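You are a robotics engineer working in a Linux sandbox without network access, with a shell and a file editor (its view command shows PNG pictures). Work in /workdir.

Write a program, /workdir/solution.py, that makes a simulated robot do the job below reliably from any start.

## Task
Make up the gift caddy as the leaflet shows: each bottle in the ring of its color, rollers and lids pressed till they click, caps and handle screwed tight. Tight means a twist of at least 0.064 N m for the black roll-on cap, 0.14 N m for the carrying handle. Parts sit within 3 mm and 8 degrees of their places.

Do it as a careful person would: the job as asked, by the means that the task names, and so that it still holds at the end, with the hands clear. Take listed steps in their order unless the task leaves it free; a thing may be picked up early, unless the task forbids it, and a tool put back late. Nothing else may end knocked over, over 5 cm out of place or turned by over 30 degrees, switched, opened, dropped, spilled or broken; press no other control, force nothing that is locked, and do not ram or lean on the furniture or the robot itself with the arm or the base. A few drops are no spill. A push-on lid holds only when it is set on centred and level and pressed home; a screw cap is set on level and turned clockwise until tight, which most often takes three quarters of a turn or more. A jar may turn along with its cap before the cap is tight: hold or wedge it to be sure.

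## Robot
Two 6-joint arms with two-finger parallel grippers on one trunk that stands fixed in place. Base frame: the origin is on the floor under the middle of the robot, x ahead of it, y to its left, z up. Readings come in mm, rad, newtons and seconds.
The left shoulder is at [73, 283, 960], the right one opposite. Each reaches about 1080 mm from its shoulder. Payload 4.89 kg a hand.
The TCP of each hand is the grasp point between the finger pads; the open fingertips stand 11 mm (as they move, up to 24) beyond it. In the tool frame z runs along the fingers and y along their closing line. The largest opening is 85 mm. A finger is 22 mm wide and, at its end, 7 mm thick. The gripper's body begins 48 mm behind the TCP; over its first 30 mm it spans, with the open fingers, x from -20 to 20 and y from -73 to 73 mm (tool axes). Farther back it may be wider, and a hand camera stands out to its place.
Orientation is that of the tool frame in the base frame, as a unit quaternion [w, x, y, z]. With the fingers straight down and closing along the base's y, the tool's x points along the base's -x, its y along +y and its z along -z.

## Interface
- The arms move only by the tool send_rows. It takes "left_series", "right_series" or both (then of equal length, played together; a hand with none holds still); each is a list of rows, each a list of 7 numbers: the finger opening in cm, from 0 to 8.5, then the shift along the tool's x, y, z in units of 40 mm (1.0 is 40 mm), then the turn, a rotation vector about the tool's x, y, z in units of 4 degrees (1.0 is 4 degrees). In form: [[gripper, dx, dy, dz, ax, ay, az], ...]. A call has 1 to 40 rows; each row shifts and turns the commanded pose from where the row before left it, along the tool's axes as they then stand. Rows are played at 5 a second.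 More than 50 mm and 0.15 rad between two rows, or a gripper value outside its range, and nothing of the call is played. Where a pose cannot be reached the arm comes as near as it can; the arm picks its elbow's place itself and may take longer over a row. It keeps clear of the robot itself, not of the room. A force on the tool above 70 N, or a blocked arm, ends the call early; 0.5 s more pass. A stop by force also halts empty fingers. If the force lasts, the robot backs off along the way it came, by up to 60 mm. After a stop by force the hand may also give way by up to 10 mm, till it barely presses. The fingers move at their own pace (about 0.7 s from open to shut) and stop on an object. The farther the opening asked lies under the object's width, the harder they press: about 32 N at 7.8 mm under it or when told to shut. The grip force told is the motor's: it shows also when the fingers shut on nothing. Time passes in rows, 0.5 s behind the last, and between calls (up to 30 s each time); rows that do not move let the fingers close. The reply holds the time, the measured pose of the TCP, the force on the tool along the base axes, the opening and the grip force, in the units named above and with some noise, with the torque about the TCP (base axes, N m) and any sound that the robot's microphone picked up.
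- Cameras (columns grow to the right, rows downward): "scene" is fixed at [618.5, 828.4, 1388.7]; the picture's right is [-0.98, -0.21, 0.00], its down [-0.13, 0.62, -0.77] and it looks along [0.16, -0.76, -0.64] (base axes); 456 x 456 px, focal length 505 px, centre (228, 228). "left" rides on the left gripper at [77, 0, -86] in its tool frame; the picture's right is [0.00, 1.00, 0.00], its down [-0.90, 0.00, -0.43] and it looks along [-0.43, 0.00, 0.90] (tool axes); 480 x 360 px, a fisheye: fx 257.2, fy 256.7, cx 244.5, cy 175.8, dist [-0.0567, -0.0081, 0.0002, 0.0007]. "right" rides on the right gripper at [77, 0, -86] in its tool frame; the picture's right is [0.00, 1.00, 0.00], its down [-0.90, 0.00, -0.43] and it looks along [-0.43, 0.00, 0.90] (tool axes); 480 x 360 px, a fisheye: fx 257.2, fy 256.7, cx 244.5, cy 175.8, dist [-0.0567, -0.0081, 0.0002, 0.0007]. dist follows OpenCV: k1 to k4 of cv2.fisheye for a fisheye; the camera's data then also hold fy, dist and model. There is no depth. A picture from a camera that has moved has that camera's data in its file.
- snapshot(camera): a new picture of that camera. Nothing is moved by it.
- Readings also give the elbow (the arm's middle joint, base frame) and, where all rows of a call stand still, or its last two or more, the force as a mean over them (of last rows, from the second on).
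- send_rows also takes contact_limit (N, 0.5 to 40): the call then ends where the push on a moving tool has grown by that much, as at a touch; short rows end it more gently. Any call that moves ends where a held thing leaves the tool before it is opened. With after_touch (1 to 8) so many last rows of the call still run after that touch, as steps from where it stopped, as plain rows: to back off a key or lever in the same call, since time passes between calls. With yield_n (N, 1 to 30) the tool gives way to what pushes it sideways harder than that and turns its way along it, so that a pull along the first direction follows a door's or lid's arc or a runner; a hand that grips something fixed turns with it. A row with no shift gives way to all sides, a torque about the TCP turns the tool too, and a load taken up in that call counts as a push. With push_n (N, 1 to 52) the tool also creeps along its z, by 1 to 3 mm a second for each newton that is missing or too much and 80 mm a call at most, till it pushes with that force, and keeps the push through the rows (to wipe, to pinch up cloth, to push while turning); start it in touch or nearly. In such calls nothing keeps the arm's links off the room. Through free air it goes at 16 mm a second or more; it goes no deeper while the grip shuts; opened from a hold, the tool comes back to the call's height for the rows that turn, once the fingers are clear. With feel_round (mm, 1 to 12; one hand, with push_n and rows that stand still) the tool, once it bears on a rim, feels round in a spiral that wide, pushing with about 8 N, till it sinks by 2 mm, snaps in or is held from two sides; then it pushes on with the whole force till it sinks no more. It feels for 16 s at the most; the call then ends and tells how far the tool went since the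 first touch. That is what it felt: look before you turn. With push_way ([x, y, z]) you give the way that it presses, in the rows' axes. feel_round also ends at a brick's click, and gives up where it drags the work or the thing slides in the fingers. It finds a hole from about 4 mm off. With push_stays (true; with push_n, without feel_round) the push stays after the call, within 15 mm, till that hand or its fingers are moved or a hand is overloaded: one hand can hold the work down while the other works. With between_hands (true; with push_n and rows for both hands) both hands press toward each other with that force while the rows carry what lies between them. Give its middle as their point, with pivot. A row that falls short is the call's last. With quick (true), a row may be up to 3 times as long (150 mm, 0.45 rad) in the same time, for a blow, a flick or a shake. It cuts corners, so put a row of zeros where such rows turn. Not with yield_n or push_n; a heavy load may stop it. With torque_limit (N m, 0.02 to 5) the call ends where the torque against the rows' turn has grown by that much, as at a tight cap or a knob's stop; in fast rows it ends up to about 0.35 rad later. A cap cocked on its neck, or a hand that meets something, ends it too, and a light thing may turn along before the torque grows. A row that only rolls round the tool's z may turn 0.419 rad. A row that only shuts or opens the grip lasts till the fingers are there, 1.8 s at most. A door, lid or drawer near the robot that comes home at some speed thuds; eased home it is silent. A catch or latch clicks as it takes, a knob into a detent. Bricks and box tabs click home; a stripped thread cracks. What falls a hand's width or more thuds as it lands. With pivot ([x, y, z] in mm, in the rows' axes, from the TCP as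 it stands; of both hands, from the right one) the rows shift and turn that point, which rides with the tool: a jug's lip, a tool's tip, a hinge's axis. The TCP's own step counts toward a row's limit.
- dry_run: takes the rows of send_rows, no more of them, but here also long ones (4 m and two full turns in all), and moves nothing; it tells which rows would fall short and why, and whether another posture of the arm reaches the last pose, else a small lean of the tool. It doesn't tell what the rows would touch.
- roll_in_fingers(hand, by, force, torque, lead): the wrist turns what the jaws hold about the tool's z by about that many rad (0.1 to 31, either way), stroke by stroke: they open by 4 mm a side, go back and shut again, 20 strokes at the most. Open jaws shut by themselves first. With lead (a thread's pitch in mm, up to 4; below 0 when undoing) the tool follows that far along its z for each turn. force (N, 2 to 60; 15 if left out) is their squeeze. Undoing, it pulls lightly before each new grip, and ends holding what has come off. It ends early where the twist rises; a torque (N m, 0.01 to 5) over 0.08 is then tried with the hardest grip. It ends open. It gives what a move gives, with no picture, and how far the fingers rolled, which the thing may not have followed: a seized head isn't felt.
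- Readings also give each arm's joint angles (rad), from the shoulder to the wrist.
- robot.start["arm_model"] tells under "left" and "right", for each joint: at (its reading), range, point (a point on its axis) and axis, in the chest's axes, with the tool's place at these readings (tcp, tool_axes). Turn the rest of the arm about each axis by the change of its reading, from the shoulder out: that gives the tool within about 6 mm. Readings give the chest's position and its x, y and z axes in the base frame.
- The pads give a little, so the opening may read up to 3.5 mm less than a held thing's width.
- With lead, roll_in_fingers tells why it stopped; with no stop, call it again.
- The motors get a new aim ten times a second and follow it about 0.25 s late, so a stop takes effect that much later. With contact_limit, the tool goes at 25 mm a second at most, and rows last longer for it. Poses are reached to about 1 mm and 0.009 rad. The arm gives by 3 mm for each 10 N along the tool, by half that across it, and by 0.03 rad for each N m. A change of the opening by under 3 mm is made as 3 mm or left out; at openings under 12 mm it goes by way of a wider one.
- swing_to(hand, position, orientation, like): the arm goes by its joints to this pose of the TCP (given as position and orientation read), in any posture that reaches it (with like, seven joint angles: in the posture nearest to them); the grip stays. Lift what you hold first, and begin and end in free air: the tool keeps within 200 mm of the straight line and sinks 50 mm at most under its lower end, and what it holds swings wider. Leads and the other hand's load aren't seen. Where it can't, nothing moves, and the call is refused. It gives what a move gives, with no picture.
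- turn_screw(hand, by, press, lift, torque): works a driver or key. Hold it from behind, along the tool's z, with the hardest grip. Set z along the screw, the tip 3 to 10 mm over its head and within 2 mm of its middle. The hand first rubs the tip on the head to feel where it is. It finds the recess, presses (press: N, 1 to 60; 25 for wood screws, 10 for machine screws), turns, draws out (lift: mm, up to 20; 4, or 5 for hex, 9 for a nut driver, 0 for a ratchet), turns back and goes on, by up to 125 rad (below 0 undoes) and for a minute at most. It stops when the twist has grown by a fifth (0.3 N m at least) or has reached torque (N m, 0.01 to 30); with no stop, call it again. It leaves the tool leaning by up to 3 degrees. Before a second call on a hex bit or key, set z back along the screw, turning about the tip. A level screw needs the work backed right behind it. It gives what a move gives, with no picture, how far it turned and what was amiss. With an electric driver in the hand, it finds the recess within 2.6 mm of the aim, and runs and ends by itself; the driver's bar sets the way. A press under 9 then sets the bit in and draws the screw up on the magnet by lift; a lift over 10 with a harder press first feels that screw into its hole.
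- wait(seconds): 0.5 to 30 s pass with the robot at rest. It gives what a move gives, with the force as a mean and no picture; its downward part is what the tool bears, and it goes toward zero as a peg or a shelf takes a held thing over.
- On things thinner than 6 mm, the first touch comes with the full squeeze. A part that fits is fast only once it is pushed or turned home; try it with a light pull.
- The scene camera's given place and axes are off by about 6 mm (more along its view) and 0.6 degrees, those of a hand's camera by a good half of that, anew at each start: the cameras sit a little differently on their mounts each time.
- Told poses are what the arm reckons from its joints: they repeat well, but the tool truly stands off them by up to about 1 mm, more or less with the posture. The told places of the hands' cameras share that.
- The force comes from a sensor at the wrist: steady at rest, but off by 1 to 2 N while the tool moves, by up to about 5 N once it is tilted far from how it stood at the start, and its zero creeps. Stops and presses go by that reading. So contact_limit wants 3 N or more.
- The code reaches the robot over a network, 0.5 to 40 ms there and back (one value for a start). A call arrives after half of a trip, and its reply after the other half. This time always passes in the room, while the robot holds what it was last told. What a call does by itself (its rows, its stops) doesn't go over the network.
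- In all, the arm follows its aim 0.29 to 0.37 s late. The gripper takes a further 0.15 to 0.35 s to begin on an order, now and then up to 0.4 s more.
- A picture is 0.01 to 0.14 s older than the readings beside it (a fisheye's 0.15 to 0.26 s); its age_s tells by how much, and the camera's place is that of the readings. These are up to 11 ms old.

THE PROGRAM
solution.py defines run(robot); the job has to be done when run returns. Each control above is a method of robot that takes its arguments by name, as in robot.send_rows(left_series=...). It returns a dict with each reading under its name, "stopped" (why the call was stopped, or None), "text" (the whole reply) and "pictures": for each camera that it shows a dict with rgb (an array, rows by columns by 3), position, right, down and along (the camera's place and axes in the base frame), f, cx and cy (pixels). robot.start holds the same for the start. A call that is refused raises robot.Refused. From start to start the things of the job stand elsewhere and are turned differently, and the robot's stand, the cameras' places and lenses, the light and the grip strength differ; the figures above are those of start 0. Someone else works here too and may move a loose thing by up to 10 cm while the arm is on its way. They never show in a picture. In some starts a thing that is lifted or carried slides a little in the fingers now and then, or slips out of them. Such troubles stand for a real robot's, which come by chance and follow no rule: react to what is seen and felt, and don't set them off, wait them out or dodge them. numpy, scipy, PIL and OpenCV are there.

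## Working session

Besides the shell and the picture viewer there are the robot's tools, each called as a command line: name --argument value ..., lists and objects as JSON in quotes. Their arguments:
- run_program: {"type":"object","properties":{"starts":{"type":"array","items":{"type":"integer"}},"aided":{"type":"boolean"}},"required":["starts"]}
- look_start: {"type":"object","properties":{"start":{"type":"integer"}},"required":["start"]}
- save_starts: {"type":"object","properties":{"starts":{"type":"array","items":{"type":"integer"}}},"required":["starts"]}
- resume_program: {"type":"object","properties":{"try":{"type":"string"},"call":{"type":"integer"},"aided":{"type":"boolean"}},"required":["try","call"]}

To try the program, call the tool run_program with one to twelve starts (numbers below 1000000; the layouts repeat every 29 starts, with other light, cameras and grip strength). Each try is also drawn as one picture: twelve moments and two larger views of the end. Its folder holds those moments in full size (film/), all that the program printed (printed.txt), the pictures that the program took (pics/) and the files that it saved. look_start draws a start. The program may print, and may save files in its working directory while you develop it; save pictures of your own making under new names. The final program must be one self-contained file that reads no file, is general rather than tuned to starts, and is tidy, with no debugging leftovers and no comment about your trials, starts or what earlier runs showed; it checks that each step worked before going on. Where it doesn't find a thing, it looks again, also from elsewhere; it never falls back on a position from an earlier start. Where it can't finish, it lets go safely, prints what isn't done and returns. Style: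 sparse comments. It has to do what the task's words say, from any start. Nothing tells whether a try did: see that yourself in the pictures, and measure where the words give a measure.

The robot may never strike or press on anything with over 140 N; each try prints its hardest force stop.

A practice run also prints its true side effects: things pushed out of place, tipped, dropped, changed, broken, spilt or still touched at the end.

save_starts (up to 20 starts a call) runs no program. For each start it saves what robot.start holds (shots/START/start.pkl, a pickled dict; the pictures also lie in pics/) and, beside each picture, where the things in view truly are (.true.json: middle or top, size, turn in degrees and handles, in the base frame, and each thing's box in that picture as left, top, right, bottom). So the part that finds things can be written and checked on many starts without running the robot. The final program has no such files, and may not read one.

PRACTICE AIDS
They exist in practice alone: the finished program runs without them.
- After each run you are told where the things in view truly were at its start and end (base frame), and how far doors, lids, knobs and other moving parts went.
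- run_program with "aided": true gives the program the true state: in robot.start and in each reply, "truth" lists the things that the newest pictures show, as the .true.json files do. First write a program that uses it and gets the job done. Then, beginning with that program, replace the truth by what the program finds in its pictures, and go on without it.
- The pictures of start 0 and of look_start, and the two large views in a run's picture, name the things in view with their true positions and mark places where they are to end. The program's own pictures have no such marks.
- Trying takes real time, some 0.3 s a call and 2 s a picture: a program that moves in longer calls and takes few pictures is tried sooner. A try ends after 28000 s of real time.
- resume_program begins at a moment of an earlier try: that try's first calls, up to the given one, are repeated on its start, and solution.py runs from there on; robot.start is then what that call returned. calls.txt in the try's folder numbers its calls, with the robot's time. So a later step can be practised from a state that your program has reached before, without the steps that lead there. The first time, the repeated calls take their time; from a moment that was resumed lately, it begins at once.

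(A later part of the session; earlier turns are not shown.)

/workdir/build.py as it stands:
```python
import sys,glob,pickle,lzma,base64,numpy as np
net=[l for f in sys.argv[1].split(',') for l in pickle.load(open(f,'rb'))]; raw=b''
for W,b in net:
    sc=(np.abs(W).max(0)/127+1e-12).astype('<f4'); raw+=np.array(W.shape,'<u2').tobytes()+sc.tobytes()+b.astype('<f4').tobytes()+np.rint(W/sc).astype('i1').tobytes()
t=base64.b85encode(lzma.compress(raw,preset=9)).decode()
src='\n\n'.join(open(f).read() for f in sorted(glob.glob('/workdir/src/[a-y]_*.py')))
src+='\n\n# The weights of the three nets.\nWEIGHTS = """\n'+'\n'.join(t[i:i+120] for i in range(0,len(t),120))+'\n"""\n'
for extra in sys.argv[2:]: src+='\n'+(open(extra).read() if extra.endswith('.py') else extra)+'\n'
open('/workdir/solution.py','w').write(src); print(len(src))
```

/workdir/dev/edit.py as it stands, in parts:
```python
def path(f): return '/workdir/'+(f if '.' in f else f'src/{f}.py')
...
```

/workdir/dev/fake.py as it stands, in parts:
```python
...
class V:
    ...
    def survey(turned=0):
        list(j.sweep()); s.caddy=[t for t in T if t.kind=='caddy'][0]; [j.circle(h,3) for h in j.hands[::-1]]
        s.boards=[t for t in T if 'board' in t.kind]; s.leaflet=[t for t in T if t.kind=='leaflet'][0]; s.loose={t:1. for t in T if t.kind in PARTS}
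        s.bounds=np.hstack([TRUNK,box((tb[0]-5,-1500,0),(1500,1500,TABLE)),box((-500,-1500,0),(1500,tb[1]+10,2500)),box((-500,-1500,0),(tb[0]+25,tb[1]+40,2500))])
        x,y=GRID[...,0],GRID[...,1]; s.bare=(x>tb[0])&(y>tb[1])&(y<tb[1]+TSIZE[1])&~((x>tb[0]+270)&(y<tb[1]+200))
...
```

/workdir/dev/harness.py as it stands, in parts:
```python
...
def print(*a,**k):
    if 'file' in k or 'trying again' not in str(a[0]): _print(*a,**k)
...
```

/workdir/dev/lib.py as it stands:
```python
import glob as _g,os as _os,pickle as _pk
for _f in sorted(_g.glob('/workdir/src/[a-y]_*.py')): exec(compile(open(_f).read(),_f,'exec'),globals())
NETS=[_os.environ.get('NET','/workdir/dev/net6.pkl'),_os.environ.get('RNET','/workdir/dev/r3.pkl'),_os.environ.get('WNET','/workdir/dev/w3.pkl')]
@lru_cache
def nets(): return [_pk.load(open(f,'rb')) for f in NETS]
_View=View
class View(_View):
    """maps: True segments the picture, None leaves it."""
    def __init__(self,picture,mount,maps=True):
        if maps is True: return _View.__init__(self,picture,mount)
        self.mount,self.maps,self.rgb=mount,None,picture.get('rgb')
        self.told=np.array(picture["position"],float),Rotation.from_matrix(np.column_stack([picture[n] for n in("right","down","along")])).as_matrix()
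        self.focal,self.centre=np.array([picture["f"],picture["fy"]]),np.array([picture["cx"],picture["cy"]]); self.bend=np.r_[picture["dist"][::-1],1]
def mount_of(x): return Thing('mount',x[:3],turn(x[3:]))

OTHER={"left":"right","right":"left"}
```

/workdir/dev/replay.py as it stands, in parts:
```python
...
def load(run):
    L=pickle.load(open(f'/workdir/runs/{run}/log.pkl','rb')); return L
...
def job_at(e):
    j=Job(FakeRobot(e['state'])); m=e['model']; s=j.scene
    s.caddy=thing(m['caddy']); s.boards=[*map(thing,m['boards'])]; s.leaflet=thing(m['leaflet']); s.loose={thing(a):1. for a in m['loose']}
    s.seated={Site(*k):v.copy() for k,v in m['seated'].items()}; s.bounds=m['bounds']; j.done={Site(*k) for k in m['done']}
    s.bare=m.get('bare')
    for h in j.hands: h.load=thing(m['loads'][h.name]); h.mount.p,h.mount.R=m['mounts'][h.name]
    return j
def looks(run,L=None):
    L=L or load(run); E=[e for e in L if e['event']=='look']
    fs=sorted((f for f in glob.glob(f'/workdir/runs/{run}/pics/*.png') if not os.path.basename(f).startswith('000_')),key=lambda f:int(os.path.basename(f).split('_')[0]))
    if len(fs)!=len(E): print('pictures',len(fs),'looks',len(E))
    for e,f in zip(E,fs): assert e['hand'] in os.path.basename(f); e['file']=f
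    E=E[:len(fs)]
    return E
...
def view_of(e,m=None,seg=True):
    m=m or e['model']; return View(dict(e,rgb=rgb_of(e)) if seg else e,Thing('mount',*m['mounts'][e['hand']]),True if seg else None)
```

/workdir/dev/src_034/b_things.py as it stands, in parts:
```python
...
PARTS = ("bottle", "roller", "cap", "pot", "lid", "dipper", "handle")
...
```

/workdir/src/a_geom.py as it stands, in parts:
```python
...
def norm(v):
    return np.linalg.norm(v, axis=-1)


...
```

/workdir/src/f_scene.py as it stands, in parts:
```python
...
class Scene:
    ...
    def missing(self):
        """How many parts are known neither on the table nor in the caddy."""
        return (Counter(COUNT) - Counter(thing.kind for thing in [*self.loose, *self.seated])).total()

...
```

```bash
cd /workdir; sed -n 290,365p src/g_job.py; cat dev/fake.py | head -70
```

```text
            hand.grip(opening)
            raise Trouble(f"the fingers missed the {part.kind}")
        hand.take(part)
        hand.misses, hand.arm.snags, self.spent = 0, [], []
        del self.scene.loose[part]
        if abs(hand.load.axis[1]) < 0.3:
            hand.load = hand.load.moved(hand.load.p * [1, 0, 1], upright(unit(hand.load.axis * [1, 0, 1])))
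        if hand.move(hand.p + UP * HOVER, step=5, rest=2, contact_limit=15):
            raise Trouble(f"the {part.kind} is caught")
        hand.sync()
        return hand

    def read_load(self, hand, views):
        """The load as the hand took it, unless the views plainly show that it has slid or swung."""
        part, R = hand.carried(), hand.measured()[1]
        best, least = part, agreement(fit(hand.carried(), views, held_slack(R, *FIRM), (5, 3, 2)), views)
        for tilt, gain in ((FIRM[1], 0.08), (0.3, 0.15)) if least < 0.85 else ():
            tries = [fit(part.moved(part.p - UP * slide, part.R), views, held_slack(R, 6, tilt), (14, 10, 7, 5, 3, 2))
                     for slide in (0, 10)]
            score, seen = max(((agreement(seen, views), seen) for seen in tries), key=lambda option: option[0])
            if score > max(least + gain, 0.5):
                best, least = seen, score
        return best

    def aim(self, hand, foot, axis, R):
        """The tool pose nearest to R that gives the load a foot and an axis."""
        R = Rotation.align_vectors(axis, R @ hand.load.axis)[0].as_matrix() @ R
        return foot - R @ hand.load.p, R

    def let_go(self, hand, opening):
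        hand.load = None
        hand.grip(opening)
        hand.move(hand.p - hand.R[:, 2] * STANDOFF, step=10, rest=2)
        hand.sync()

    def makeshifts(self, hand, part):
        """Poses from which a part that cannot be laid flat topples by itself, the lowest first."""
        for cost, slope in enumerate((15, -15, 30, -30, 45, -45, 60, -60, 90, -90)):
            for spot in self.scene.spots(part, SIDE[hand.name]):
                yield from ((20 + cost, pose) for pose in slanted_poses(part, spot, slope))

    def put_down(self, hand, site):
        """Leaves the load on a free spot, if possible so that it can be taken to the site from there."""
        part, solids, best = hand.carried(), self.scene.solids(), None
        choice = [grasp_of(hand.load, hand.width)]
        for onward, pose in itertools.chain(self.layovers(hand, part, site), self.makeshifts(hand, part)):
            if best and onward + 0.5 > best[0]:
                break
            pose = pose.moved(pose.p + UP, pose.R)
            stance = Station(hand.arm, pose, solids, choice).stance(0)
            if stance and (not best or onward + stance.cost < best[0]):
                best = onward + stance.cost, pose, stance
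        if not best:
            raise Trouble(f"there is no place for the {part.kind}")
        _, pose, stance = best
        p, R = stance.p, stance.R
        self.travel(hand, p + UP * HOVER, R, then=[(p, R), (p - R[:, 2] * STANDOFF, R)])
        if not hand.move(p + UP * 3, R, step=3, rest=2, contact_limit=6):
            free = hand.push()
            while hand.push() < free + 1 and hand.p[2] > p[2] - 4:
                hand.move(hand.p - UP * 1.5, rest=3)
        self.scene.loose[pose.moved(pose.p - UP, pose.R)] = 1.0
        self.let_go(hand, stance.opening)

    def gauge(self, hand, site, views):
        """Measures the load against its seat in the views of both hands. Returns the seat's x and y."""
        scene = self.scene
        if not scene.track_caddy(views):
            raise CaddyMoved
        part, host = self.read_load(hand, views), site._replace(kind=SEATS[site.kind].host)
        views[1].mount = views[1].mount.moved(views[1].mount.p, views[1].mount.R)
        priors = {part: held_slack(hand.R, *FIRM), scene.caddy: slack((2, 2, 0.1), 1e-4, 0.02), views[1].mount: slack(0.4, 0.001)}
        if host.kind:
            below = scene.seat(host)
            priors[below] = slack((0.3, 0.3, 0.05), 1e-3)
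        adjust(priors, [(thing, view) for thing in priors if thing.kind != "mount" for view in views], (5, 4, 3, 2, 2))
# kinematic dry run of the whole job on the clean layouts
import os,sys,time,pickle,traceback,lib
from lib import *
from label import TSIZE
from replay import START
class Fake:
    class Refused(Exception): pass
    def __init__(s):
        s.start=dict(START); s.st={k:v for k,v in START.items() if k!='pictures'}; s.n=0; s.t=0; s.held={h:0 for h in HANDS}; s.f=0
    def send_rows(s,left_series=None,right_series=None,**k):
        h='left' if left_series else 'right'; rows=left_series or right_series; assert len(rows)<=40
        p=np.array(s.st[h+'_position']); R=Rotation.from_quat(s.st[h+'_orientation'],scalar_first=True).as_matrix()
        names=[f.name for f in traceback.extract_stack()]
        for r in rows:
            q=3 if k.get('quick') else 1
            assert norm(np.array(r[1:4]))*40<=50*q and norm(np.array(r[4:]))*rad(4)<=.15*q,(r,names)
            p=p+R@np.array(r[1:4])*40; R=R@turn(np.array(r[4:])*rad(4))
        w=rows[-1][0]*10; hand=JOB.hands[h=='right']
        m=hand.arm.joints(p,R)[1]
        if m<-.02: print('   margin',round(float(m),2),h,names[-6:-1])
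        if 'grip' in names: s.held[h]=w+8 if w<s.st[h+'_gripper_width']-4 and not s.held[h] else 0
        heard=''
        if names[-5]=='press' and len(rows)<=5: s.f+=5; heard='snap'*(s.f==15); p=np.array(s.st[h+'_position'])-UP*(s.f<15)*2; hand.p=p
        else: s.f=0
        s.st.update({h+'_position':p,h+'_orientation':Rotation.from_matrix(R).as_quat(scalar_first=True),h+'_gripper_width':s.held[h] or w,h+'_grasp_force':35*bool(s.held[h]),h+'_mean force':[0,0,s.f],
          h+'_torque':[0,0,.3*('stroke' in names and 'grip' not in names and JOB.turned[CUR[0]]>(1 if CUR[0].kind=='handle' or any(h.busy for h in JOB.hands) else 13))],h+'_force':[0,0,0],'stopped':None,'heard':heard})
        s.n+=1; s.t+=len(rows)*.2+.5; return s.st
class V:
    def __init__(s,h): s.eye=h.p+h.R@CAMERA_AT
Hand.look=lambda s:V(s)
lib.fit=lambda t,*a,**k:t; lib.support=lambda *a:(10,10); lib.rested=lambda t,v:t; lib.plain=lambda p,v:len(v)>1
Scene.refresh=lambda *a:None; Scene.examine=lambda s,p,v:p; Scene.track_caddy=lambda *a:True
Job.read_load=lambda *a:None; Job.confirm=lambda s,site,*a:SEATS[site.kind].home; Job.gauge=lambda s,h,site,v:s.scene.seat(site).p*[1,1,0]
def setup(start):
    global JOB
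    F=pickle.load(open(f'/workdir/dev/fits/{start}.pkl','rb')); T=[Thing(*a) for a in F['things']]; tb=F['table']
    JOB=j=Job(Fake()); s=j.scene
    def survey(turned=0):
        list(j.sweep()); s.caddy=[t for t in T if t.kind=='caddy'][0]; [j.circle(h,3) for h in j.hands[::-1]]
        s.boards=[t for t in T if 'board' in t.kind]; s.leaflet=[t for t in T if t.kind=='leaflet'][0]; s.loose={t:1. for t in T if t.kind in PARTS}
        s.bounds=np.hstack([TRUNK,box((tb[0]-5,-1500,0),(1500,1500,TABLE)),box((-500,-1500,0),(1500,tb[1]+10,2500)),box((-500,-1500,0),(tb[0]+25,tb[1]+40,2500))])
        x,y=GRID[...,0],GRID[...,1]; s.bare=(x>tb[0])&(y>tb[1])&(y<tb[1]+TSIZE[1])&~((x>tb[0]+270)&(y<tb[1]+200))
    j.survey=survey; return j
_pd=Job.put_down; PD=[]
def pd(s,h,site):
    PD.append(h.load.kind[0]); _pd(s,h,site)
    if os.environ.get('V'): t=list(s.scene.loose)[-1]; print('put',h.name,t.kind,t.colour,t.middle.round(),t.axis.round(1))
_sp=Job.screw_plan; SP=[]
def sp(s,site): r=_sp(s,site); SP.append('%.1f%s'%(r[1].first-r[1].last,'W'*(not r[2] and site.kind=='cap'))); return r
Job.screw_plan=sp
Job.put_down=pd
_rc=Job.recover; TR=[]
def rc(s,t): TR.append((title(CUR[0]),str(t),[f.name for f in traceback.extract_tb(t.__traceback__)][2:])); [s.withdraw(h) for h in s.hands]
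Job.recover=rc
_ad=Job.advance; CUR=[None]
def ad(s,site): CUR[0]=site; return _ad(s,site)
Job.advance=ad
_dt=lib.detour; DT=[]
def dt(*a):
    r=_dt(*a); DT.append(bool(r))
    if os.environ.get('V'): print([f.name for f in traceback.extract_stack()][3:-2],r and len(r),a[0].round(1),a[1].round(1))
    return r
lib.detour=dt
if __name__=='__main__':
    for st in sys.argv[1:]:
        t=time.time(); PD.clear(); SP.clear(); TR.clear(); DT.clear(); j=setup(int(st)); j.work(); j.finish()
        print(st,'calls',j.link.robot.n,'sim %.0f cpu %.0f'%(j.link.robot.t,time.time()-t),'layovers',''.join(PD),'strokes',*SP,'detours',sum(DT),len(DT)-sum(DT),flush=True)
        for k,c in Counter(map(str,TR)).items(): print('    ',c,k)
```

```bash
cd /workdir/dev; export OPENBLAS_NUM_THREADS=1; cat > evs.py <<'E'
# re-runs the survey's part finding on logged views, and scores it against the truth
import sys
from replay import *
tot=Counter()
for run in sorted(os.listdir('/workdir/runs')):
    if not any(a in run for a in sys.argv[1:]) or not os.path.exists(f'/workdir/runs/{run}/log.pkl'): continue
    L=load(run); looks(run,L); i=next(i for i,e in enumerate(L) if e['event']=='advance'); E=[e for e in L[:i] if e['event']=='look']
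    nxt=next(e for e in L[i:] if e['event']=='look'); j=job_at(nxt); V=[view_of(e,nxt['model']) for e in E]; s=j.scene; s.loose={}; s.survey(V)
    T={}
    for e in E:
        for t in e['truth'] or ():
            k=next((k for k in PARTS if t['name'].endswith(k)),None)
            if k: T[(k,*np.round(np.array(t['centre'])/6))]=(k,t)
    T=list(T.values()); bad=[]
    for k,t in T:
        d=min([norm(p.middle-t['centre']) for p in s.loose if p.kind==k],default=999)
        tot['n']+=1; tot['>4']+=d>4; tot['>10']+=d>10
        if d>10: bad.append((k,round(d)))
    tot['missing']+=s.missing(); print(run[9:],len(E),len(s.loose),s.missing(),bad,flush=True)
print(tot)
E
(NET=net6.pkl python evs.py 034 > /tmp/s6.txt 2>&1 & NET=net7.pkl python evs.py 034 > /tmp/s7.txt 2>&1; wait); cat /tmp/s6.txt; echo; cat /tmp/s7.txt; python fake.py 58 2>&1 | tail -5
```

```text
137 18 20 0 []
138 18 20 0 []
139 18 20 0 []
140 18 20 0 []
141 18 20 0 []
142 18 20 0 []
143 18 20 0 []
144 18 19 1 [('dipper', 999)]
145 18 20 0 []
146 18 20 0 []
147 18 19 1 [('dipper', 54)]
148 18 19 1 [('bottle', 48)]
Counter({'n': 180, '>4': np.int64(7), '>10': np.int64(3), 'missing': 3})

137 18 20 0 []
138 18 20 0 []
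139 18 20 0 []
140 18 20 0 [('bottle', 18)]
141 18 20 0 []
142 18 20 0 []
143 18 20 0 []
144 18 19 1 [('dipper', 999)]
145 18 20 0 []
146 18 20 0 []
147 18 19 1 []
148 18 19 1 [('bottle', 48)]
Counter({'n': 180, '>4': np.int64(8), '>10': np.int64(3), 'missing': 3})
The caddy is made up.
58 calls 548 sim 1182 cpu 34 layovers r strokes 2.1 2.1 0.8 1.2 5.2 detours 2 0
```

```bash
cd /workdir; python build.py dev/net6.pkl,dev/r3.pkl,dev/w3.pkl; ls -la solution.py; python -c "import solution; print(solution.run)"; grep -n "open(\|pickle\|truth\|harness\|/workdir" solution.py | cut -c1-150 | head; awk 'length<200' solution.py | head -40; mkdir -p dev/src_035; cp src/*.py dev/src_035/; cp solution.py dev/sol_035.py
```

```text
574884
-rw-r--r-- 1 agent agent 574884 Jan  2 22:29 solution.py
<function run at 0x7fe81a9232e0>
"""Makes up the gift caddy: bottles, rollers, caps, pots, lids, dipper, handle.

Lengths are in mm, angles in rad. Every part is a solid of revolution, and its pose is
its foot (the middle of its lower end) and its axis.
"""
import base64
import io
import itertools
import lzma
from collections import Counter, namedtuple
from contextlib import suppress
from functools import lru_cache

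import cv2
import numpy as np
from numpy.lib.stride_tricks import sliding_window_view
from scipy.linalg import block_diag
from scipy.spatial.distance import cdist
from scipy.spatial.transform import Rotation

UP = np.array([0.0, 0.0, 1.0])
HANDS = ("left", "right")
SIDE = {"left": 1, "right": -1}
rad = np.radians


class Trouble(Exception):
    """A step did not work; the job looks again and goes on."""


class CaddyMoved(Trouble):
    def __str__(self):
        return "the caddy is not where it was"


def norm(v):
    return np.linalg.norm(v, axis=-1)


def unit(v):
```

run_program --starts '[149,150,151,152,153,154,155,156,157,158,159,160]' --aided false

```text
start 149: the program ran to its end; ended at 1816 s after 1097 calls; force stops 0; side effects: none; picture: runs/035_start149/film.png
truly, at the start (base frame, mm): caddy block middle [807.0, -26.0, 752.0], turned -11.0 degrees; lavender roll-on bottle middle [980.0, 204.0, 765.0], turned -26.0 degrees; tea tree roll-on bottle middle [718.0, 411.0, 777.0], turned -172.0 degrees; rose roll-on bottle middle [886.0, 191.0, 787.0], turned -90.0 degrees; citrus roll-on bottle middle [976.0, 293.0, 753.0], turned -85.0 degrees; honey balm pot middle [960.0, -274.0, 757.0], turned -118.0 degrees; honey balm pot middle [817.0, -203.0, 767.0], turned 84.0 degrees; honey balm pot middle [812.0, -411.0, 763.0], turned -86.0 degrees; small honey dipper middle [900.0, -226.0, 794.0], turned -89.0 degrees; ball roller middle [850.0, 414.0, 748.0], turned 4.0 degrees; black roll-on cap middle [829.0, 333.0, 765.0], turned 116.0 degrees; ball roller middle [761.0, 246.0, 758.0], turned 2.0 degrees; black roll-on cap middle [765.0, 363.0, 765.0], turned -118.0 degrees; ball roller middle [772.0, 307.0, 758.0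], turned -21.0 degrees; black roll-on cap middle [808.0, 247.0, 765.0], turned -90.0 degrees; ball roller middle [835.0, 163.0, 758.0], turned -19.0 degrees
truly, at the end (base frame, mm): caddy block middle [808.0, -26.0, 752.0], turned -11.0 degrees; lavender roll-on bottle middle [733.0, 34.0, 786.0], turned -61.0 degrees; tea tree roll-on bottle middle [789.0, 23.0, 786.0], turned 154.0 degrees; rose roll-on bottle middle [844.0, 14.0, 786.0], turned -102.0 degrees; citrus roll-on bottle middle [899.0, 4.0, 786.0], turned -140.0 degrees; honey balm pot middle [798.0, -72.0, 766.0], turned -100.0 degrees; honey balm pot middle [729.0, -58.0, 766.0], turned 98.0 degrees; honey balm pot middle [870.0, -84.0, 766.0], turned 4.0 degrees; small honey dipper middle [897.0, -46.0, 794.0], turned -70.0 degrees; black roll-on cap middle [733.0, 34.0, 827.0], turned -86.0 degrees; black roll-on cap middle [899.0, 4.0, 827.0], turned 33.0 degrees; black roll-on cap middle [844.0, 14.0, 827.0], turned 78.0 degrees; black roll-on cap middle [789.0, 23.0, 827.0], turned 34.0 degrees; gold balm lid middle [798.0, -72.0, 781.0], turned -87.0 degrees; gold balm lid middle [729.0, -58.0, 781.0], turned -170.0 degrees; gold balm lid middle [870.0, -84.0, 781.0], turned 4.0 degrees
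The caddy is made up.

start 150: the program ran to its end; ended at 1796 s after 1048 calls; force stops 0; side effects: none; picture: runs/035_start150/film.png
truly, at the start (base frame, mm): caddy block middle [782.0, -65.0, 752.0], turned 147.0 degrees; lavender roll-on bottle middle [903.0, 228.0, 787.0], turned 114.0 degrees; tea tree roll-on bottle middle [914.0, 334.0, 787.0], turned 145.0 degrees; rose roll-on bottle middle [947.0, 173.0, 777.0], turned -76.0 degrees; citrus roll-on bottle middle [961.0, 234.0, 777.0], turned 132.0 degrees; honey balm pot middle [948.0, -314.0, 762.0], turned 114.0 degrees; honey balm pot middle [813.0, -325.0, 767.0], turned -90.0 degrees; honey balm pot middle [792.0, -488.0, 757.0], turned -122.0 degrees; small honey dipper middle [893.0, -275.0, 794.0], turned -90.0 degrees; ball roller middle [829.0, 201.0, 758.0], turned 36.0 degrees; black roll-on cap middle [722.0, 377.0, 755.0], turned -119.0 degrees; ball roller middle [752.0, 269.0, 758.0], turned -3.0 degrees; black roll-on cap middle [797.0, 374.0, 753.0], turned 180.0 degrees; ball roller middle [771.0, 198.0, 758.0], turned -58.0 degrees; black roll-on cap middle [858.0, 381.0, 755.0], turned 161.0 degrees; ball roller middle [733.0, 141.0, 765.0], turned -90.0 degrees
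truly, at the end (base frame, mm): caddy block middle [783.0, -66.0, 752.0], turned 148.0 degrees; lavender roll-on bottle middle [829.0, -151.0, 786.0], turned 84.0 degrees; tea tree roll-on bottle middle [782.0, -119.0, 786.0], turned 116.0 degrees; rose roll-on bottle middle [734.0, -90.0, 786.0], turned -109.0 degrees; citrus roll-on bottle middle [687.0, -60.0, 786.0], turned 98.0 degrees; honey balm pot middle [748.0, 11.0, 766.0], turned 132.0 degrees; honey balm pot middle [808.0, -27.0, 766.0], turned -72.0 degrees; honey balm pot middle [868.0, -65.0, 766.0], turned -95.0 degrees; small honey dipper middle [707.0, -14.0, 794.0], turned -75.0 degrees; black roll-on cap middle [829.0, -151.0, 827.0], turned 23.0 degrees; black roll-on cap middle [782.0, -119.0, 827.0], turned -48.0 degrees; black roll-on cap middle [953.0, 202.0, 753.0], turned 84.0 degrees; ball roller middle [733.0, 141.0, 765.0], turned -90.0 degrees; black roll-on cap middle [734.0, -90.0, 827.0], turned -4.0 degrees; gold balm lid middle [808.0, -27.0, 781.0], turned -179.0 degrees; gold balm lid middle [868.0, -65.0, 781.0], turned -78.0 degrees
no grasp reaches the roller; trying again
no grasp reaches the roller; trying again
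no grasp reaches the roller; trying again
no grasp reaches the roller; trying again
no grasp reaches the roller; trying again
no grasp reaches the roller; trying again
no grasp reaches the roller; trying again
no grasp reaches the roller; trying again
no grasp reaches the roller; trying again
no grasp reaches the roller; trying again
no grasp reaches the roller; trying again
no grasp reaches the roller; trying again
no grasp reaches the roller; trying again
no grasp reaches the roller; trying again
the cap is not where it was; trying again
the cap slipped out of the fingers; trying again
Not done: citrus roller, citrus cap

start 151: the program ran to its end; ended at 2095 s after 1233 calls; force stops 0; side effects: none; picture: runs/035_start151/film.png
truly, at the start (base frame, mm): caddy block middle [842.0, 44.0, 752.0], turned 169.0 degrees; lavender roll-on bottle middle [1028.0, 286.0, 753.0], turned -92.0 degrees; tea tree roll-on bottle middle [786.0, 417.0, 777.0], turned 103.0 degrees; rose roll-on bottle middle [936.0, 191.0, 787.0], turned -90.0 degrees; citrus roll-on bottle middle [1024.0, 196.0, 766.0], turned 124.0 degrees; honey balm pot middle [863.0, -200.0, 767.0], turned -90.0 degrees; honey balm pot middle [1004.0, -319.0, 757.0], turned 135.0 degrees; honey balm pot middle [863.0, -350.0, 767.0], turned -90.0 degrees; small honey dipper middle [943.0, -225.0, 794.0], turned -90.0 degrees; ball roller middle [808.0, 291.0, 758.0], turned 6.0 degrees; black roll-on cap middle [817.0, 374.0, 765.0], turned -2.0 degrees; ball roller middle [895.0, 275.0, 758.0], turned -37.0 degrees; black roll-on cap middle [931.0, 411.0, 755.0], turned -55.0 degrees; ball roller middle [807.0, 238.0, 758.0], turned -83.0 degrees; black roll-on cap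 middle [752.0, 236.0, 765.0], turned -17.0 degrees; ball roller middle [783.0, 191.0, 765.0], turned -90.0 degrees
truly, at the end (base frame, mm): caddy block middle [842.0, 44.0, 752.0], turned 169.0 degrees; lavender roll-on bottle middle [916.0, -18.0, 786.0], turned 168.0 degrees; tea tree roll-on bottle middle [862.0, -7.0, 786.0], turned 91.0 degrees; rose roll-on bottle middle [806.0, 4.0, 786.0], turned -99.0 degrees; citrus roll-on bottle middle [750.0, 16.0, 786.0], turned 153.0 degrees; honey balm pot middle [923.0, 75.0, 766.0], turned -78.0 degrees; honey balm pot middle [852.0, 90.0, 766.0], turned 152.0 degrees; honey balm pot middle [781.0, 103.0, 766.0], turned -87.0 degrees; small honey dipper middle [752.0, 66.0, 794.0], turned -16.0 degrees; black roll-on cap middle [806.0, 4.0, 827.0], turned 161.0 degrees; black roll-on cap middle [750.0, 16.0, 827.0], turned 15.0 degrees; black roll-on cap middle [916.0, -18.0, 827.0], turned 133.0 degrees; black roll-on cap middle [862.0, -7.0, 827.0], turned 83.0 degrees; gold balm lid middle [923.0, 75.0, 781.0], turned 177.0 degrees; gold balm lid middle [781.0, 103.0, 781.0], turned -63.0 degrees; gold balm lid middle [852.0, 90.0, 781.0], turned -30.0 degrees
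the handle slipped out of the fingers; trying again
The caddy is made up.

start 152: the program ran to its end; ended at 1834 s after 1100 calls; force stops 0; side effects: none; picture: runs/035_start152/film.png
truly, at the start (base frame, mm): caddy block middle [789.0, 49.0, 752.0], turned 42.0 degrees; lavender roll-on bottle middle [886.0, 297.0, 787.0], turned -90.0 degrees; tea tree roll-on bottle middle [705.0, 363.0, 787.0], turned -161.0 degrees; rose roll-on bottle middle [963.0, 289.0, 764.0], turned -66.0 degrees; citrus roll-on bottle middle [981.0, 346.0, 753.0], turned -90.0 degrees; honey balm pot middle [958.0, -266.0, 757.0], turned 176.0 degrees; honey balm pot middle [815.0, -198.0, 767.0], turned 135.0 degrees; honey balm pot middle [831.0, -333.0, 767.0], turned 50.0 degrees; small honey dipper middle [893.0, -175.0, 794.0], turned -90.0 degrees; ball roller middle [762.0, 387.0, 758.0], turned 68.0 degrees; black roll-on cap middle [712.0, 474.0, 755.0], turned -138.0 degrees; ball roller middle [864.0, 472.0, 748.0], turned -51.0 degrees; black roll-on cap middle [778.0, 439.0, 765.0], turned 121.0 degrees; ball roller middle [758.0, 350.0, 758.0], turned 83.0 degrees; black roll-on cap middle [701.0, 292.0, 765.0], turned -30.0 degrees; ball roller middle [733.0, 241.0, 765.0], turned -90.0 degrees
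truly, at the end (base frame, mm): caddy block middle [789.0, 51.0, 752.0], turned 41.0 degrees; lavender roll-on bottle middle [696.0, 31.0, 786.0], turned -104.0 degrees; tea tree roll-on bottle middle [737.0, 67.0, 786.0], turned 173.0 degrees; rose roll-on bottle middle [780.0, 104.0, 786.0], turned -62.0 degrees; citrus roll-on bottle middle [822.0, 142.0, 786.0], turned -119.0 degrees; honey balm pot middle [874.0, 64.0, 766.0], turned 176.0 degrees; honey balm pot middle [819.0, 16.0, 766.0], turned 136.0 degrees; honey balm pot middle [765.0, -32.0, 766.0], turned 63.0 degrees; small honey dipper middle [861.0, 109.0, 794.0], turned -104.0 degrees; black roll-on cap middle [822.0, 142.0, 827.0], turned -19.0 degrees; black roll-on cap middle [737.0, 67.0, 827.0], turned -52.0 degrees; black roll-on cap middle [696.0, 31.0, 827.0], turned 141.0 degrees; black roll-on cap middle [780.0, 104.0, 827.0], turned 78.0 degrees; gold balm lid middle [765.0, -32.0, 781.0], turned -73.0 degrees; gold balm lid middle [819.0, 16.0, 781.0], turned 70.0 degrees; gold balm lid middle [874.0, 64.0, 781.0], turned 19.0 degrees
The caddy is made up.

start 153: the program ran to its end; ended at 2129 s after 1230 calls; force stops 0; side effects: none; picture: runs/035_start153/film.png
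truly, at the start (base frame, mm): caddy block middle [799.0, -9.0, 752.0], turned -35.0 degrees; lavender roll-on bottle middle [936.0, 247.0, 787.0], turned -90.0 degrees; tea tree roll-on bottle middle [816.0, 346.0, 787.0], turned 100.0 degrees; rose roll-on bottle middle [992.0, 219.0, 777.0], turned 51.0 degrees; citrus roll-on bottle middle [1033.0, 291.0, 753.0], turned 104.0 degrees; honey balm pot middle [863.0, -200.0, 767.0], turned -90.0 degrees; honey balm pot middle [863.0, -275.0, 767.0], turned -90.0 degrees; honey balm pot middle [787.0, -336.0, 767.0], turned -20.0 degrees; small honey dipper middle [943.0, -225.0, 794.0], turned -90.0 degrees; ball roller middle [850.0, 402.0, 748.0], turned 102.0 degrees; black roll-on cap middle [932.0, 403.0, 755.0], turned -1.0 degrees; ball roller middle [859.0, 255.0, 758.0], turned 50.0 degrees; black roll-on cap middle [770.0, 422.0, 755.0], turned -19.0 degrees; ball roller middle [1036.0, 330.0, 748.0], turned 160.0 degrees; black roll-on cap middle [906.0, 297.0, 765.0], turned -170.0 degrees; ball roller middle [821.0, 165.0, 758.0], turned 99.0 degrees
truly, at the end (base frame, mm): caddy block middle [798.0, -7.0, 752.0], turned -36.0 degrees; lavender roll-on bottle middle [756.0, 79.0, 786.0], turned -102.0 degrees; tea tree roll-on bottle middle [802.0, 46.0, 786.0], turned 89.0 degrees; rose roll-on bottle middle [848.0, 13.0, 786.0], turned 41.0 degrees; citrus roll-on bottle middle [893.0, -19.0, 786.0], turned 139.0 degrees; honey balm pot middle [771.0, -45.0, 766.0], turned -75.0 degrees; honey balm pot middle [713.0, -2.0, 766.0], turned -74.0 degrees; honey balm pot middle [829.0, -88.0, 766.0], turned -5.0 degrees; small honey dipper middle [871.0, -63.0, 794.0], turned -88.0 degrees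; black roll-on cap middle [893.0, -19.0, 827.0], turned 76.0 degrees; black roll-on cap middle [848.0, 13.0, 827.0], turned 144.0 degrees; black roll-on cap middle [802.0, 46.0, 827.0], turned -17.0 degrees; black roll-on cap middle [756.0, 79.0, 827.0], turned 88.0 degrees; gold balm lid middle [713.0, -2.0, 781.0], turned -131.0 degrees; gold balm lid middle [829.0, -88.0, 781.0], turned -64.0 degrees; gold balm lid middle [771.0, -45.0, 781.0], turned 163.0 degrees
the roller is not where it was; trying again
The caddy is made up.

start 154: the program ran to its end; ended at 2007 s after 1196 calls; force stops 0; side effects: none; picture: runs/035_start154/film.png
truly, at the start (base frame, mm): caddy block middle [746.0, -7.0, 752.0], turned 164.0 degrees; lavender roll-on bottle middle [964.0, 326.0, 777.0], turned -160.0 degrees; tea tree roll-on bottle middle [820.0, 298.0, 787.0], turned -79.0 degrees; rose roll-on bottle middle [926.0, 214.0, 787.0], turned 27.0 degrees; citrus roll-on bottle middle [886.0, 303.0, 787.0], turned -90.0 degrees; honey balm pot middle [958.0, -263.0, 757.0], turned 136.0 degrees; honey balm pot middle [813.0, -275.0, 767.0], turned -90.0 degrees; honey balm pot middle [801.0, -429.0, 757.0], turned 143.0 degrees; small honey dipper middle [893.0, -225.0, 794.0], turned -90.0 degrees; ball roller middle [767.0, 333.0, 758.0], turned 86.0 degrees; black roll-on cap middle [900.0, 422.0, 755.0], turned 147.0 degrees; ball roller middle [835.0, 420.0, 748.0], turned 165.0 degrees; black roll-on cap middle [716.0, 387.0, 765.0], turned 69.0 degrees; ball roller middle [848.0, 350.0, 758.0], turned -77.0 degrees; black roll-on cap middle [810.0, 429.0, 755.0], turned -165.0 degrees; ball roller middle [754.0, 141.0, 748.0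], turned 77.0 degrees
truly, at the end (base frame, mm): caddy block middle [745.0, -7.0, 752.0], turned 164.0 degrees; lavender roll-on bottle middle [814.0, -73.0, 786.0], turned 171.0 degrees; tea tree roll-on bottle middle [760.0, -58.0, 786.0], turned -110.0 degrees; rose roll-on bottle middle [706.0, -44.0, 786.0], turned 3.0 degrees; citrus roll-on bottle middle [651.0, -27.0, 786.0], turned -129.0 degrees; honey balm pot middle [688.0, 58.0, 766.0], turned -148.0 degrees; honey balm pot middle [758.0, 38.0, 766.0], turned -48.0 degrees; honey balm pot middle [827.0, 17.0, 766.0], turned -173.0 degrees; small honey dipper middle [657.0, 21.0, 794.0], turned -61.0 degrees; black roll-on cap middle [651.0, -27.0, 827.0], turned -77.0 degrees; black roll-on cap middle [760.0, -58.0, 827.0], turned -98.0 degrees; black roll-on cap middle [814.0, -73.0, 827.0], turned -29.0 degrees; black roll-on cap middle [706.0, -44.0, 827.0], turned 89.0 degrees; gold balm lid middle [688.0, 58.0, 781.0], turned -71.0 degrees; gold balm lid middle [758.0, 38.0, 781.0], turned -146.0 degrees; gold balm lid middle [827.0, 17.0, 781.0], turned -59.0 degrees
the fingers missed the pot; trying again
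the pot is not where it was; trying again
the dipper is not where it was; trying again
The caddy is made up.

start 155: the program ran to its end; ended at 2061 s after 1293 calls; force stops 0; side effects: pressed on craft bench with the arm or base; picture: runs/035_start155/film.png
truly, at the start (base frame, mm): caddy block middle [821.0, 49.0, 752.0], turned 20.0 degrees; lavender roll-on bottle middle [968.0, 308.0, 777.0], turned 7.0 degrees; tea tree roll-on bottle middle [819.0, 469.0, 777.0], turned 54.0 degrees; rose roll-on bottle middle [960.0, 248.0, 777.0], turned -107.0 degrees; citrus roll-on bottle middle [943.0, 385.0, 777.0], turned -153.0 degrees; honey balm pot middle [833.0, -208.0, 767.0], turned 30.0 degrees; honey balm pot middle [655.0, -216.0, 757.0], turned 93.0 degrees; honey balm pot middle [734.0, -376.0, 757.0], turned 99.0 degrees; small honey dipper middle [893.0, -175.0, 794.0], turned -90.0 degrees; ball roller middle [721.0, 479.0, 748.0], turned 141.0 degrees; black roll-on cap middle [843.0, 290.0, 765.0], turned -115.0 degrees; ball roller middle [752.0, 336.0, 758.0], turned 100.0 degrees; black roll-on cap middle [706.0, 304.0, 765.0], turned 84.0 degrees; ball roller middle [880.0, 464.0, 748.0], turned -13.0 degrees; black roll-on cap middle [773.0, 466.0, 755.0], turned -86.0 degrees; ball roller middle [790.0, 143.0, 748.0], turned -68.0 degrees
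truly, at the end (base frame, mm): caddy block middle [820.0, 48.0, 752.0], turned 20.0 degrees; lavender roll-on bottle middle [725.0, 61.0, 786.0], turned 14.0 degrees; tea tree roll-on bottle middle [778.0, 80.0, 786.0], turned 24.0 degrees; rose roll-on bottle middle [831.0, 100.0, 786.0], turned -125.0 degrees; citrus roll-on bottle middle [883.0, 121.0, 786.0], turned 176.0 degrees; honey balm pot middle [769.0, -21.0, 766.0], turned 31.0 degrees; honey balm pot middle [836.0, 4.0, 766.0], turned 108.0 degrees; honey balm pot middle [904.0, 30.0, 766.0], turned 130.0 degrees; small honey dipper middle [907.0, 77.0, 794.0], turned -109.0 degrees; black roll-on cap middle [883.0, 121.0, 827.0], turned 50.0 degrees; black roll-on cap middle [778.0, 80.0, 827.0], turned -95.0 degrees; black roll-on cap middle [725.0, 61.0, 827.0], turned 58.0 degrees; black roll-on cap middle [831.0, 100.0, 827.0], turned 112.0 degrees; gold balm lid middle [769.0, -21.0, 782.0], turned -89.0 degrees; gold balm lid middle [904.0, 30.0, 781.0], turned -62.0 degrees; gold balm lid middle [836.0, 4.0, 781.0], turned 6.0 degrees
the pot slipped out of the fingers; trying again
the handle does not find its seat; trying again
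the handle is not screwed home; trying again
The caddy is made up.

start 156: the program ran to its end; ended at 2225 s after 1407 calls; force stops 0; side effects: none; picture: runs/035_start156/film.png
truly, at the start (base frame, mm): caddy block middle [822.0, 35.0, 752.0], turned -87.0 degrees; lavender roll-on bottle middle [886.0, 297.0, 787.0], turned -90.0 degrees; tea tree roll-on bottle middle [836.0, 359.0, 787.0], turned 122.0 degrees; rose roll-on bottle middle [983.0, 250.0, 753.0], turned -101.0 degrees; citrus roll-on bottle middle [968.0, 353.0, 753.0], turned 91.0 degrees; honey balm pot middle [952.0, -137.0, 761.0], turned 27.0 degrees; honey balm pot middle [838.0, -154.0, 767.0], turned -78.0 degrees; honey balm pot middle [809.0, -367.0, 757.0], turned -5.0 degrees; small honey dipper middle [893.0, -175.0, 794.0], turned -90.0 degrees; ball roller middle [713.0, 481.0, 748.0], turned 129.0 degrees; black roll-on cap middle [825.0, 431.0, 765.0], turned -83.0 degrees; ball roller middle [763.0, 380.0, 758.0], turned -15.0 degrees; black roll-on cap middle [780.0, 325.0, 765.0], turned 100.0 degrees; ball roller middle [852.0, 311.0, 758.0], turned -11.0 degrees; black roll-on cap middle [879.0, 480.0, 755.0], turned -124.0 degrees; ball roller middle [813.0, 188.0, 748.0], turned 81.0 degrees
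truly, at the end (base frame, mm): caddy block middle [823.0, 35.0, 752.0], turned -87.0 degrees; lavender roll-on bottle middle [863.0, 122.0, 786.0], turned -109.0 degrees; tea tree roll-on bottle middle [867.0, 66.0, 786.0], turned 92.0 degrees; rose roll-on bottle middle [870.0, 10.0, 786.0], turned -41.0 degrees; citrus roll-on bottle middle [873.0, -45.0, 786.0], turned -180.0 degrees; honey balm pot middle [781.0, -39.0, 766.0], turned 37.0 degrees; honey balm pot middle [772.0, 105.0, 766.0], turned -63.0 degrees; honey balm pot middle [777.0, 32.0, 766.0], turned 21.0 degrees; small honey dipper middle [825.0, -56.0, 794.0], turned -75.0 degrees; black roll-on cap middle [863.0, 122.0, 827.0], turned 65.0 degrees; black roll-on cap middle [870.0, 10.0, 827.0], turned -103.0 degrees; black roll-on cap middle [867.0, 66.0, 827.0], turned 22.0 degrees; black roll-on cap middle [873.0, -45.0, 827.0], turned -60.0 degrees; gold balm lid middle [772.0, 105.0, 781.0], turned -117.0 degrees; gold balm lid middle [781.0, -39.0, 781.0], turned 128.0 degrees; gold balm lid middle [777.0, 32.0, 781.0], turned -43.0 degrees
The caddy is made up.

start 157: the program ran to its end; ended at 1858 s after 1149 calls; force stops 0; side effects: none; picture: runs/035_start157/film.png
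truly, at the start (base frame, mm): caddy block middle [768.0, -9.0, 752.0], turned 87.0 degrees; lavender roll-on bottle middle [951.0, 270.0, 777.0], turned -115.0 degrees; tea tree roll-on bottle middle [886.0, 359.0, 787.0], turned -90.0 degrees; rose roll-on bottle middle [963.0, 194.0, 777.0], turned 178.0 degrees; citrus roll-on bottle middle [950.0, 324.0, 777.0], turned -159.0 degrees; honey balm pot middle [813.0, -200.0, 767.0], turned -90.0 degrees; honey balm pot middle [813.0, -275.0, 767.0], turned -90.0 degrees; honey balm pot middle [787.0, -400.0, 765.0], turned 157.0 degrees; small honey dipper middle [893.0, -225.0, 794.0], turned -90.0 degrees; ball roller middle [821.0, 241.0, 758.0], turned -55.0 degrees; black roll-on cap middle [817.0, 425.0, 753.0], turned -4.0 degrees; ball roller middle [707.0, 274.0, 758.0], turned -6.0 degrees; black roll-on cap middle [832.0, 290.0, 765.0], turned -118.0 degrees; ball roller middle [897.0, 425.0, 748.0], turned 124.0 degrees; black roll-on cap middle [762.0, 262.0, 765.0], turned -143.0 degrees; ball roller middle [746.0, 146.0, 748.0], turned 109.0 degrees
truly, at the end (base frame, mm): caddy block middle [768.0, -9.0, 752.0], turned 87.0 degrees; lavender roll-on bottle middle [717.0, -90.0, 786.0], turned 172.0 degrees; tea tree roll-on bottle middle [721.0, -35.0, 786.0], turned -136.0 degrees; rose roll-on bottle middle [724.0, 21.0, 786.0], turned 151.0 degrees; citrus roll-on bottle middle [727.0, 77.0, 786.0], turned 160.0 degrees; honey balm pot middle [814.0, -11.0, 766.0], turned -88.0 degrees; honey balm pot middle [809.0, -84.0, 766.0], turned -80.0 degrees; honey balm pot middle [817.0, 60.0, 766.0], turned -49.0 degrees; small honey dipper middle [776.0, 83.0, 794.0], turned -68.0 degrees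; black roll-on cap middle [727.0, 77.0, 827.0], turned -3.0 degrees; black roll-on cap middle [717.0, -90.0, 827.0], turned 27.0 degrees; black roll-on cap middle [724.0, 21.0, 827.0], turned -5.0 degrees; black roll-on cap middle [721.0, -35.0, 827.0], turned 12.0 degrees; gold balm lid middle [809.0, -84.0, 781.0], turned -3.0 degrees; gold balm lid middle [817.0, 60.0, 781.0], turned -118.0 degrees; gold balm lid middle [814.0, -11.0, 782.0], turned -12.0 degrees
the dipper is not where it was; trying again
The caddy is made up.

start 158: the program ran to its end; ended at 1874 s after 1109 calls; force stops 0; side effects: none; picture: runs/035_start158/film.png
truly, at the start (base frame, mm): caddy block middle [791.0, 48.0, 752.0], turned 73.0 degrees; lavender roll-on bottle middle [953.0, 334.0, 777.0], turned 158.0 degrees; tea tree roll-on bottle middle [857.0, 471.0, 777.0], turned -112.0 degrees; rose roll-on bottle middle [944.0, 268.0, 777.0], turned -88.0 degrees; citrus roll-on bottle middle [941.0, 384.0, 777.0], turned -149.0 degrees; honey balm pot middle [813.0, -150.0, 767.0], turned -90.0 degrees; honey balm pot middle [656.0, -169.0, 757.0], turned 91.0 degrees; honey balm pot middle [760.0, -381.0, 757.0], turned 150.0 degrees; small honey dipper middle [893.0, -175.0, 794.0], turned -90.0 degrees; ball roller middle [728.0, 465.0, 748.0], turned -73.0 degrees; black roll-on cap middle [911.0, 468.0, 755.0], turned 26.0 degrees; ball roller middle [769.0, 314.0, 758.0], turned 156.0 degrees; black roll-on cap middle [780.0, 426.0, 765.0], turned -10.0 degrees; ball roller middle [865.0, 320.0, 758.0], turned 57.0 degrees; black roll-on cap middle [827.0, 345.0, 765.0], turned 144.0 degrees; ball roller middle [765.0, 224.0, 758.0],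 turned 49.0 degrees
truly, at the end (base frame, mm): caddy block middle [791.0, 48.0, 752.0], turned 73.0 degrees; lavender roll-on bottle middle [723.0, -18.0, 786.0], turned 166.0 degrees; tea tree roll-on bottle middle [740.0, 36.0, 786.0], turned -114.0 degrees; rose roll-on bottle middle [756.0, 88.0, 786.0], turned -76.0 degrees; citrus roll-on bottle middle [772.0, 142.0, 786.0], turned -137.0 degrees; honey balm pot middle [835.0, 34.0, 766.0], turned -89.0 degrees; honey balm pot middle [813.0, -35.0, 766.0], turned 94.0 degrees; honey balm pot middle [856.0, 103.0, 766.0], turned -148.0 degrees; small honey dipper middle [821.0, 135.0, 794.0], turned -87.0 degrees; black roll-on cap middle [756.0, 88.0, 827.0], turned 129.0 degrees; black roll-on cap middle [740.0, 36.0, 827.0], turned 116.0 degrees; black roll-on cap middle [772.0, 142.0, 827.0], turned -46.0 degrees; black roll-on cap middle [723.0, -18.0, 827.0], turned 62.0 degrees; gold balm lid middle [813.0, -35.0, 781.0], turned -129.0 degrees; gold balm lid middle [835.0, 34.0, 781.0], turned -75.0 degrees; gold balm lid middle [856.0, 103.0, 782.0], turned -60.0 degrees
The caddy is made up.

start 159: the program ran to its end; ended at 2043 s after 1191 calls; force stops 0; side effects: none; picture: runs/035_start159/film.png
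truly, at the start (base frame, mm): caddy block middle [741.0, -30.0, 752.0], turned 7.0 degrees; lavender roll-on bottle middle [921.0, 200.0, 787.0], turned -30.0 degrees; tea tree roll-on bottle middle [847.0, 211.0, 787.0], turned -103.0 degrees; rose roll-on bottle middle [981.0, 147.0, 753.0], turned -90.0 degrees; citrus roll-on bottle middle [886.0, 253.0, 787.0], turned -90.0 degrees; honey balm pot middle [660.0, -269.0, 757.0], turned -40.0 degrees; honey balm pot middle [836.0, -356.0, 767.0], turned -100.0 degrees; honey balm pot middle [815.0, -438.0, 767.0], turned -89.0 degrees; small honey dipper middle [893.0, -277.0, 794.0], turned -90.0 degrees; ball roller middle [698.0, 310.0, 758.0], turned 102.0 degrees; black roll-on cap middle [917.0, 368.0, 755.0], turned 126.0 degrees; ball roller middle [839.0, 259.0, 758.0], turned -34.0 degrees; black roll-on cap middle [821.0, 368.0, 755.0], turned -167.0 degrees; ball roller middle [768.0, 256.0, 758.0], turned -120.0 degrees; black roll-on cap middle [728.0, 380.0, 755.0], turned -173.0 degrees; ball roller middle [768.0, 89.0, 748.0], turned 52.0 degrees
truly, at the end (base frame, mm): caddy block middle [742.0, -31.0, 752.0], turned 6.0 degrees; lavender roll-on bottle middle [653.0, 5.0, 786.0], turned -63.0 degrees; tea tree roll-on bottle middle [708.0, 11.0, 786.0], turned -117.0 degrees; rose roll-on bottle middle [765.0, 18.0, 786.0], turned 145.0 degrees; citrus roll-on bottle middle [820.0, 25.0, 786.0], turned -101.0 degrees; honey balm pot middle [675.0, -85.0, 766.0], turned -19.0 degrees; honey balm pot middle [818.0, -69.0, 766.0], turned -85.0 degrees; honey balm pot middle [746.0, -78.0, 766.0], turned -58.0 degrees; small honey dipper middle [833.0, -23.0, 794.0], turned -114.0 degrees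; black roll-on cap middle [765.0, 18.0, 827.0], turned -129.0 degrees; black roll-on cap middle [820.0, 25.0, 827.0], turned -75.0 degrees; black roll-on cap middle [708.0, 11.0, 827.0], turned -20.0 degrees; black roll-on cap middle [653.0, 5.0, 827.0], turned 89.0 degrees; gold balm lid middle [818.0, -69.0, 781.0], turned 103.0 degrees; gold balm lid middle [746.0, -78.0, 781.0], turned -74.0 degrees; gold balm lid middle [675.0, -85.0, 781.0], turned 74.0 degrees
the handle is not screwed home; trying again
the handle is not screwed home; trying again
the handle is not screwed home; trying again
The caddy is made up.

start 160: the program ran to its end; ended at 5394 s after 3753 calls; force stops 0; side effects: none; picture: runs/035_start160/film.png
truly, at the start (base frame, mm): caddy block middle [839.0, -55.0, 752.0], turned -93.0 degrees; lavender roll-on bottle middle [980.0, 260.0, 753.0], turned 87.0 degrees; tea tree roll-on bottle middle [752.0, 401.0, 753.0], turned 0.0 degrees; rose roll-on bottle middle [948.0, 212.0, 777.0], turned 44.0 degrees; citrus roll-on bottle middle [981.0, 186.0, 753.0], turned -89.0 degrees; honey balm pot middle [813.0, -250.0, 767.0], turned -90.0 degrees; honey balm pot middle [964.0, -320.0, 757.0], turned 63.0 degrees; honey balm pot middle [785.0, -486.0, 757.0], turned -118.0 degrees; small honey dipper middle [893.0, -275.0, 794.0], turned -90.0 degrees; ball roller middle [767.0, 306.0, 758.0], turned -62.0 degrees; black roll-on cap middle [839.0, 277.0, 765.0], turned -89.0 degrees; ball roller middle [877.0, 370.0, 748.0], turned 145.0 degrees; black roll-on cap middle [803.0, 376.0, 755.0], turned -55.0 degrees; ball roller middle [752.0, 207.0, 758.0], turned 50.0 degrees; black roll-on cap middle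 [862.0, 223.0, 765.0], turned -42.0 degrees; ball roller middle [810.0, 101.0, 750.0], turned -167.0 degrees
truly, at the end (base frame, mm): caddy block middle [832.0, -60.0, 752.0], turned -94.0 degrees; lavender roll-on bottle middle [885.0, 19.0, 786.0], turned 90.0 degrees; tea tree roll-on bottle middle [881.0, -36.0, 786.0], turned -118.0 degrees; rose roll-on bottle middle [876.0, -91.0, 786.0], turned 11.0 degrees; citrus roll-on bottle middle [872.0, -147.0, 786.0], turned -83.0 degrees; honey balm pot middle [793.0, 16.0, 766.0], turned -76.0 degrees; honey balm pot middle [781.0, -128.0, 766.0], turned 79.0 degrees; honey balm pot middle [787.0, -57.0, 766.0], turned -83.0 degrees; small honey dipper middle [823.0, -152.0, 794.0], turned -66.0 degrees; black roll-on cap middle [885.0, 19.0, 827.0], turned 71.0 degrees; black roll-on cap middle [876.0, -91.0, 827.0], turned 82.0 degrees; black roll-on cap middle [872.0, -147.0, 827.0], turned 95.0 degrees; black roll-on cap middle [881.0, -36.0, 827.0], turned -98.0 degrees; gold balm lid middle [793.0, 16.0, 781.0], turned -115.0 degrees; gold balm lid middle [781.0, -128.0, 781.0], turned 32.0 degrees; gold balm lid middle [787.0, -57.0, 781.0], turned -61.0 degrees
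the roller does not find its seat; trying again
the roller is not where it was; trying again
the fingers met something on the way to the roller; trying again
the fingers met something on the way to the roller; trying again
the fingers met something on the way to the roller; trying again
the fingers met something on the way to the roller; trying again
the roller is not where it was; trying again
the fingers met something on the way to the roller; trying again
the fingers met something on the way to the roller; trying again
the fingers met something on the way to the roller; trying again
the roller is not where it was; trying again
the fingers met something on the way to the roller; trying again
the fingers met something on the way to the roller; trying again
the fingers met something on the way to the roller; trying again
the fingers met something on the way to the roller; trying again
the fingers met something on the way to the roller; trying again
the fingers met something on the way to the roller; trying again
the fingers met something on the way to the roller; trying again
the cap is not screwed home; trying again
the cap is not screwed home; trying again
the cap is not screwed home; trying again
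the cap is not screwed home; trying again
the cap is not screwed home; trying again
the cap is not screwed home; trying again
the cap is not screwed home; trying again
the cap is not screwed home; trying again
the cap is not screwed home; trying again
the cap is not screwed home; trying again
the cap is not screwed home; trying again
the cap is not screwed home; trying again
the cap is not screwed home; trying again
the handle does not find its seat; trying again
the handle does not find its seat; trying again
Not done: green cap
```

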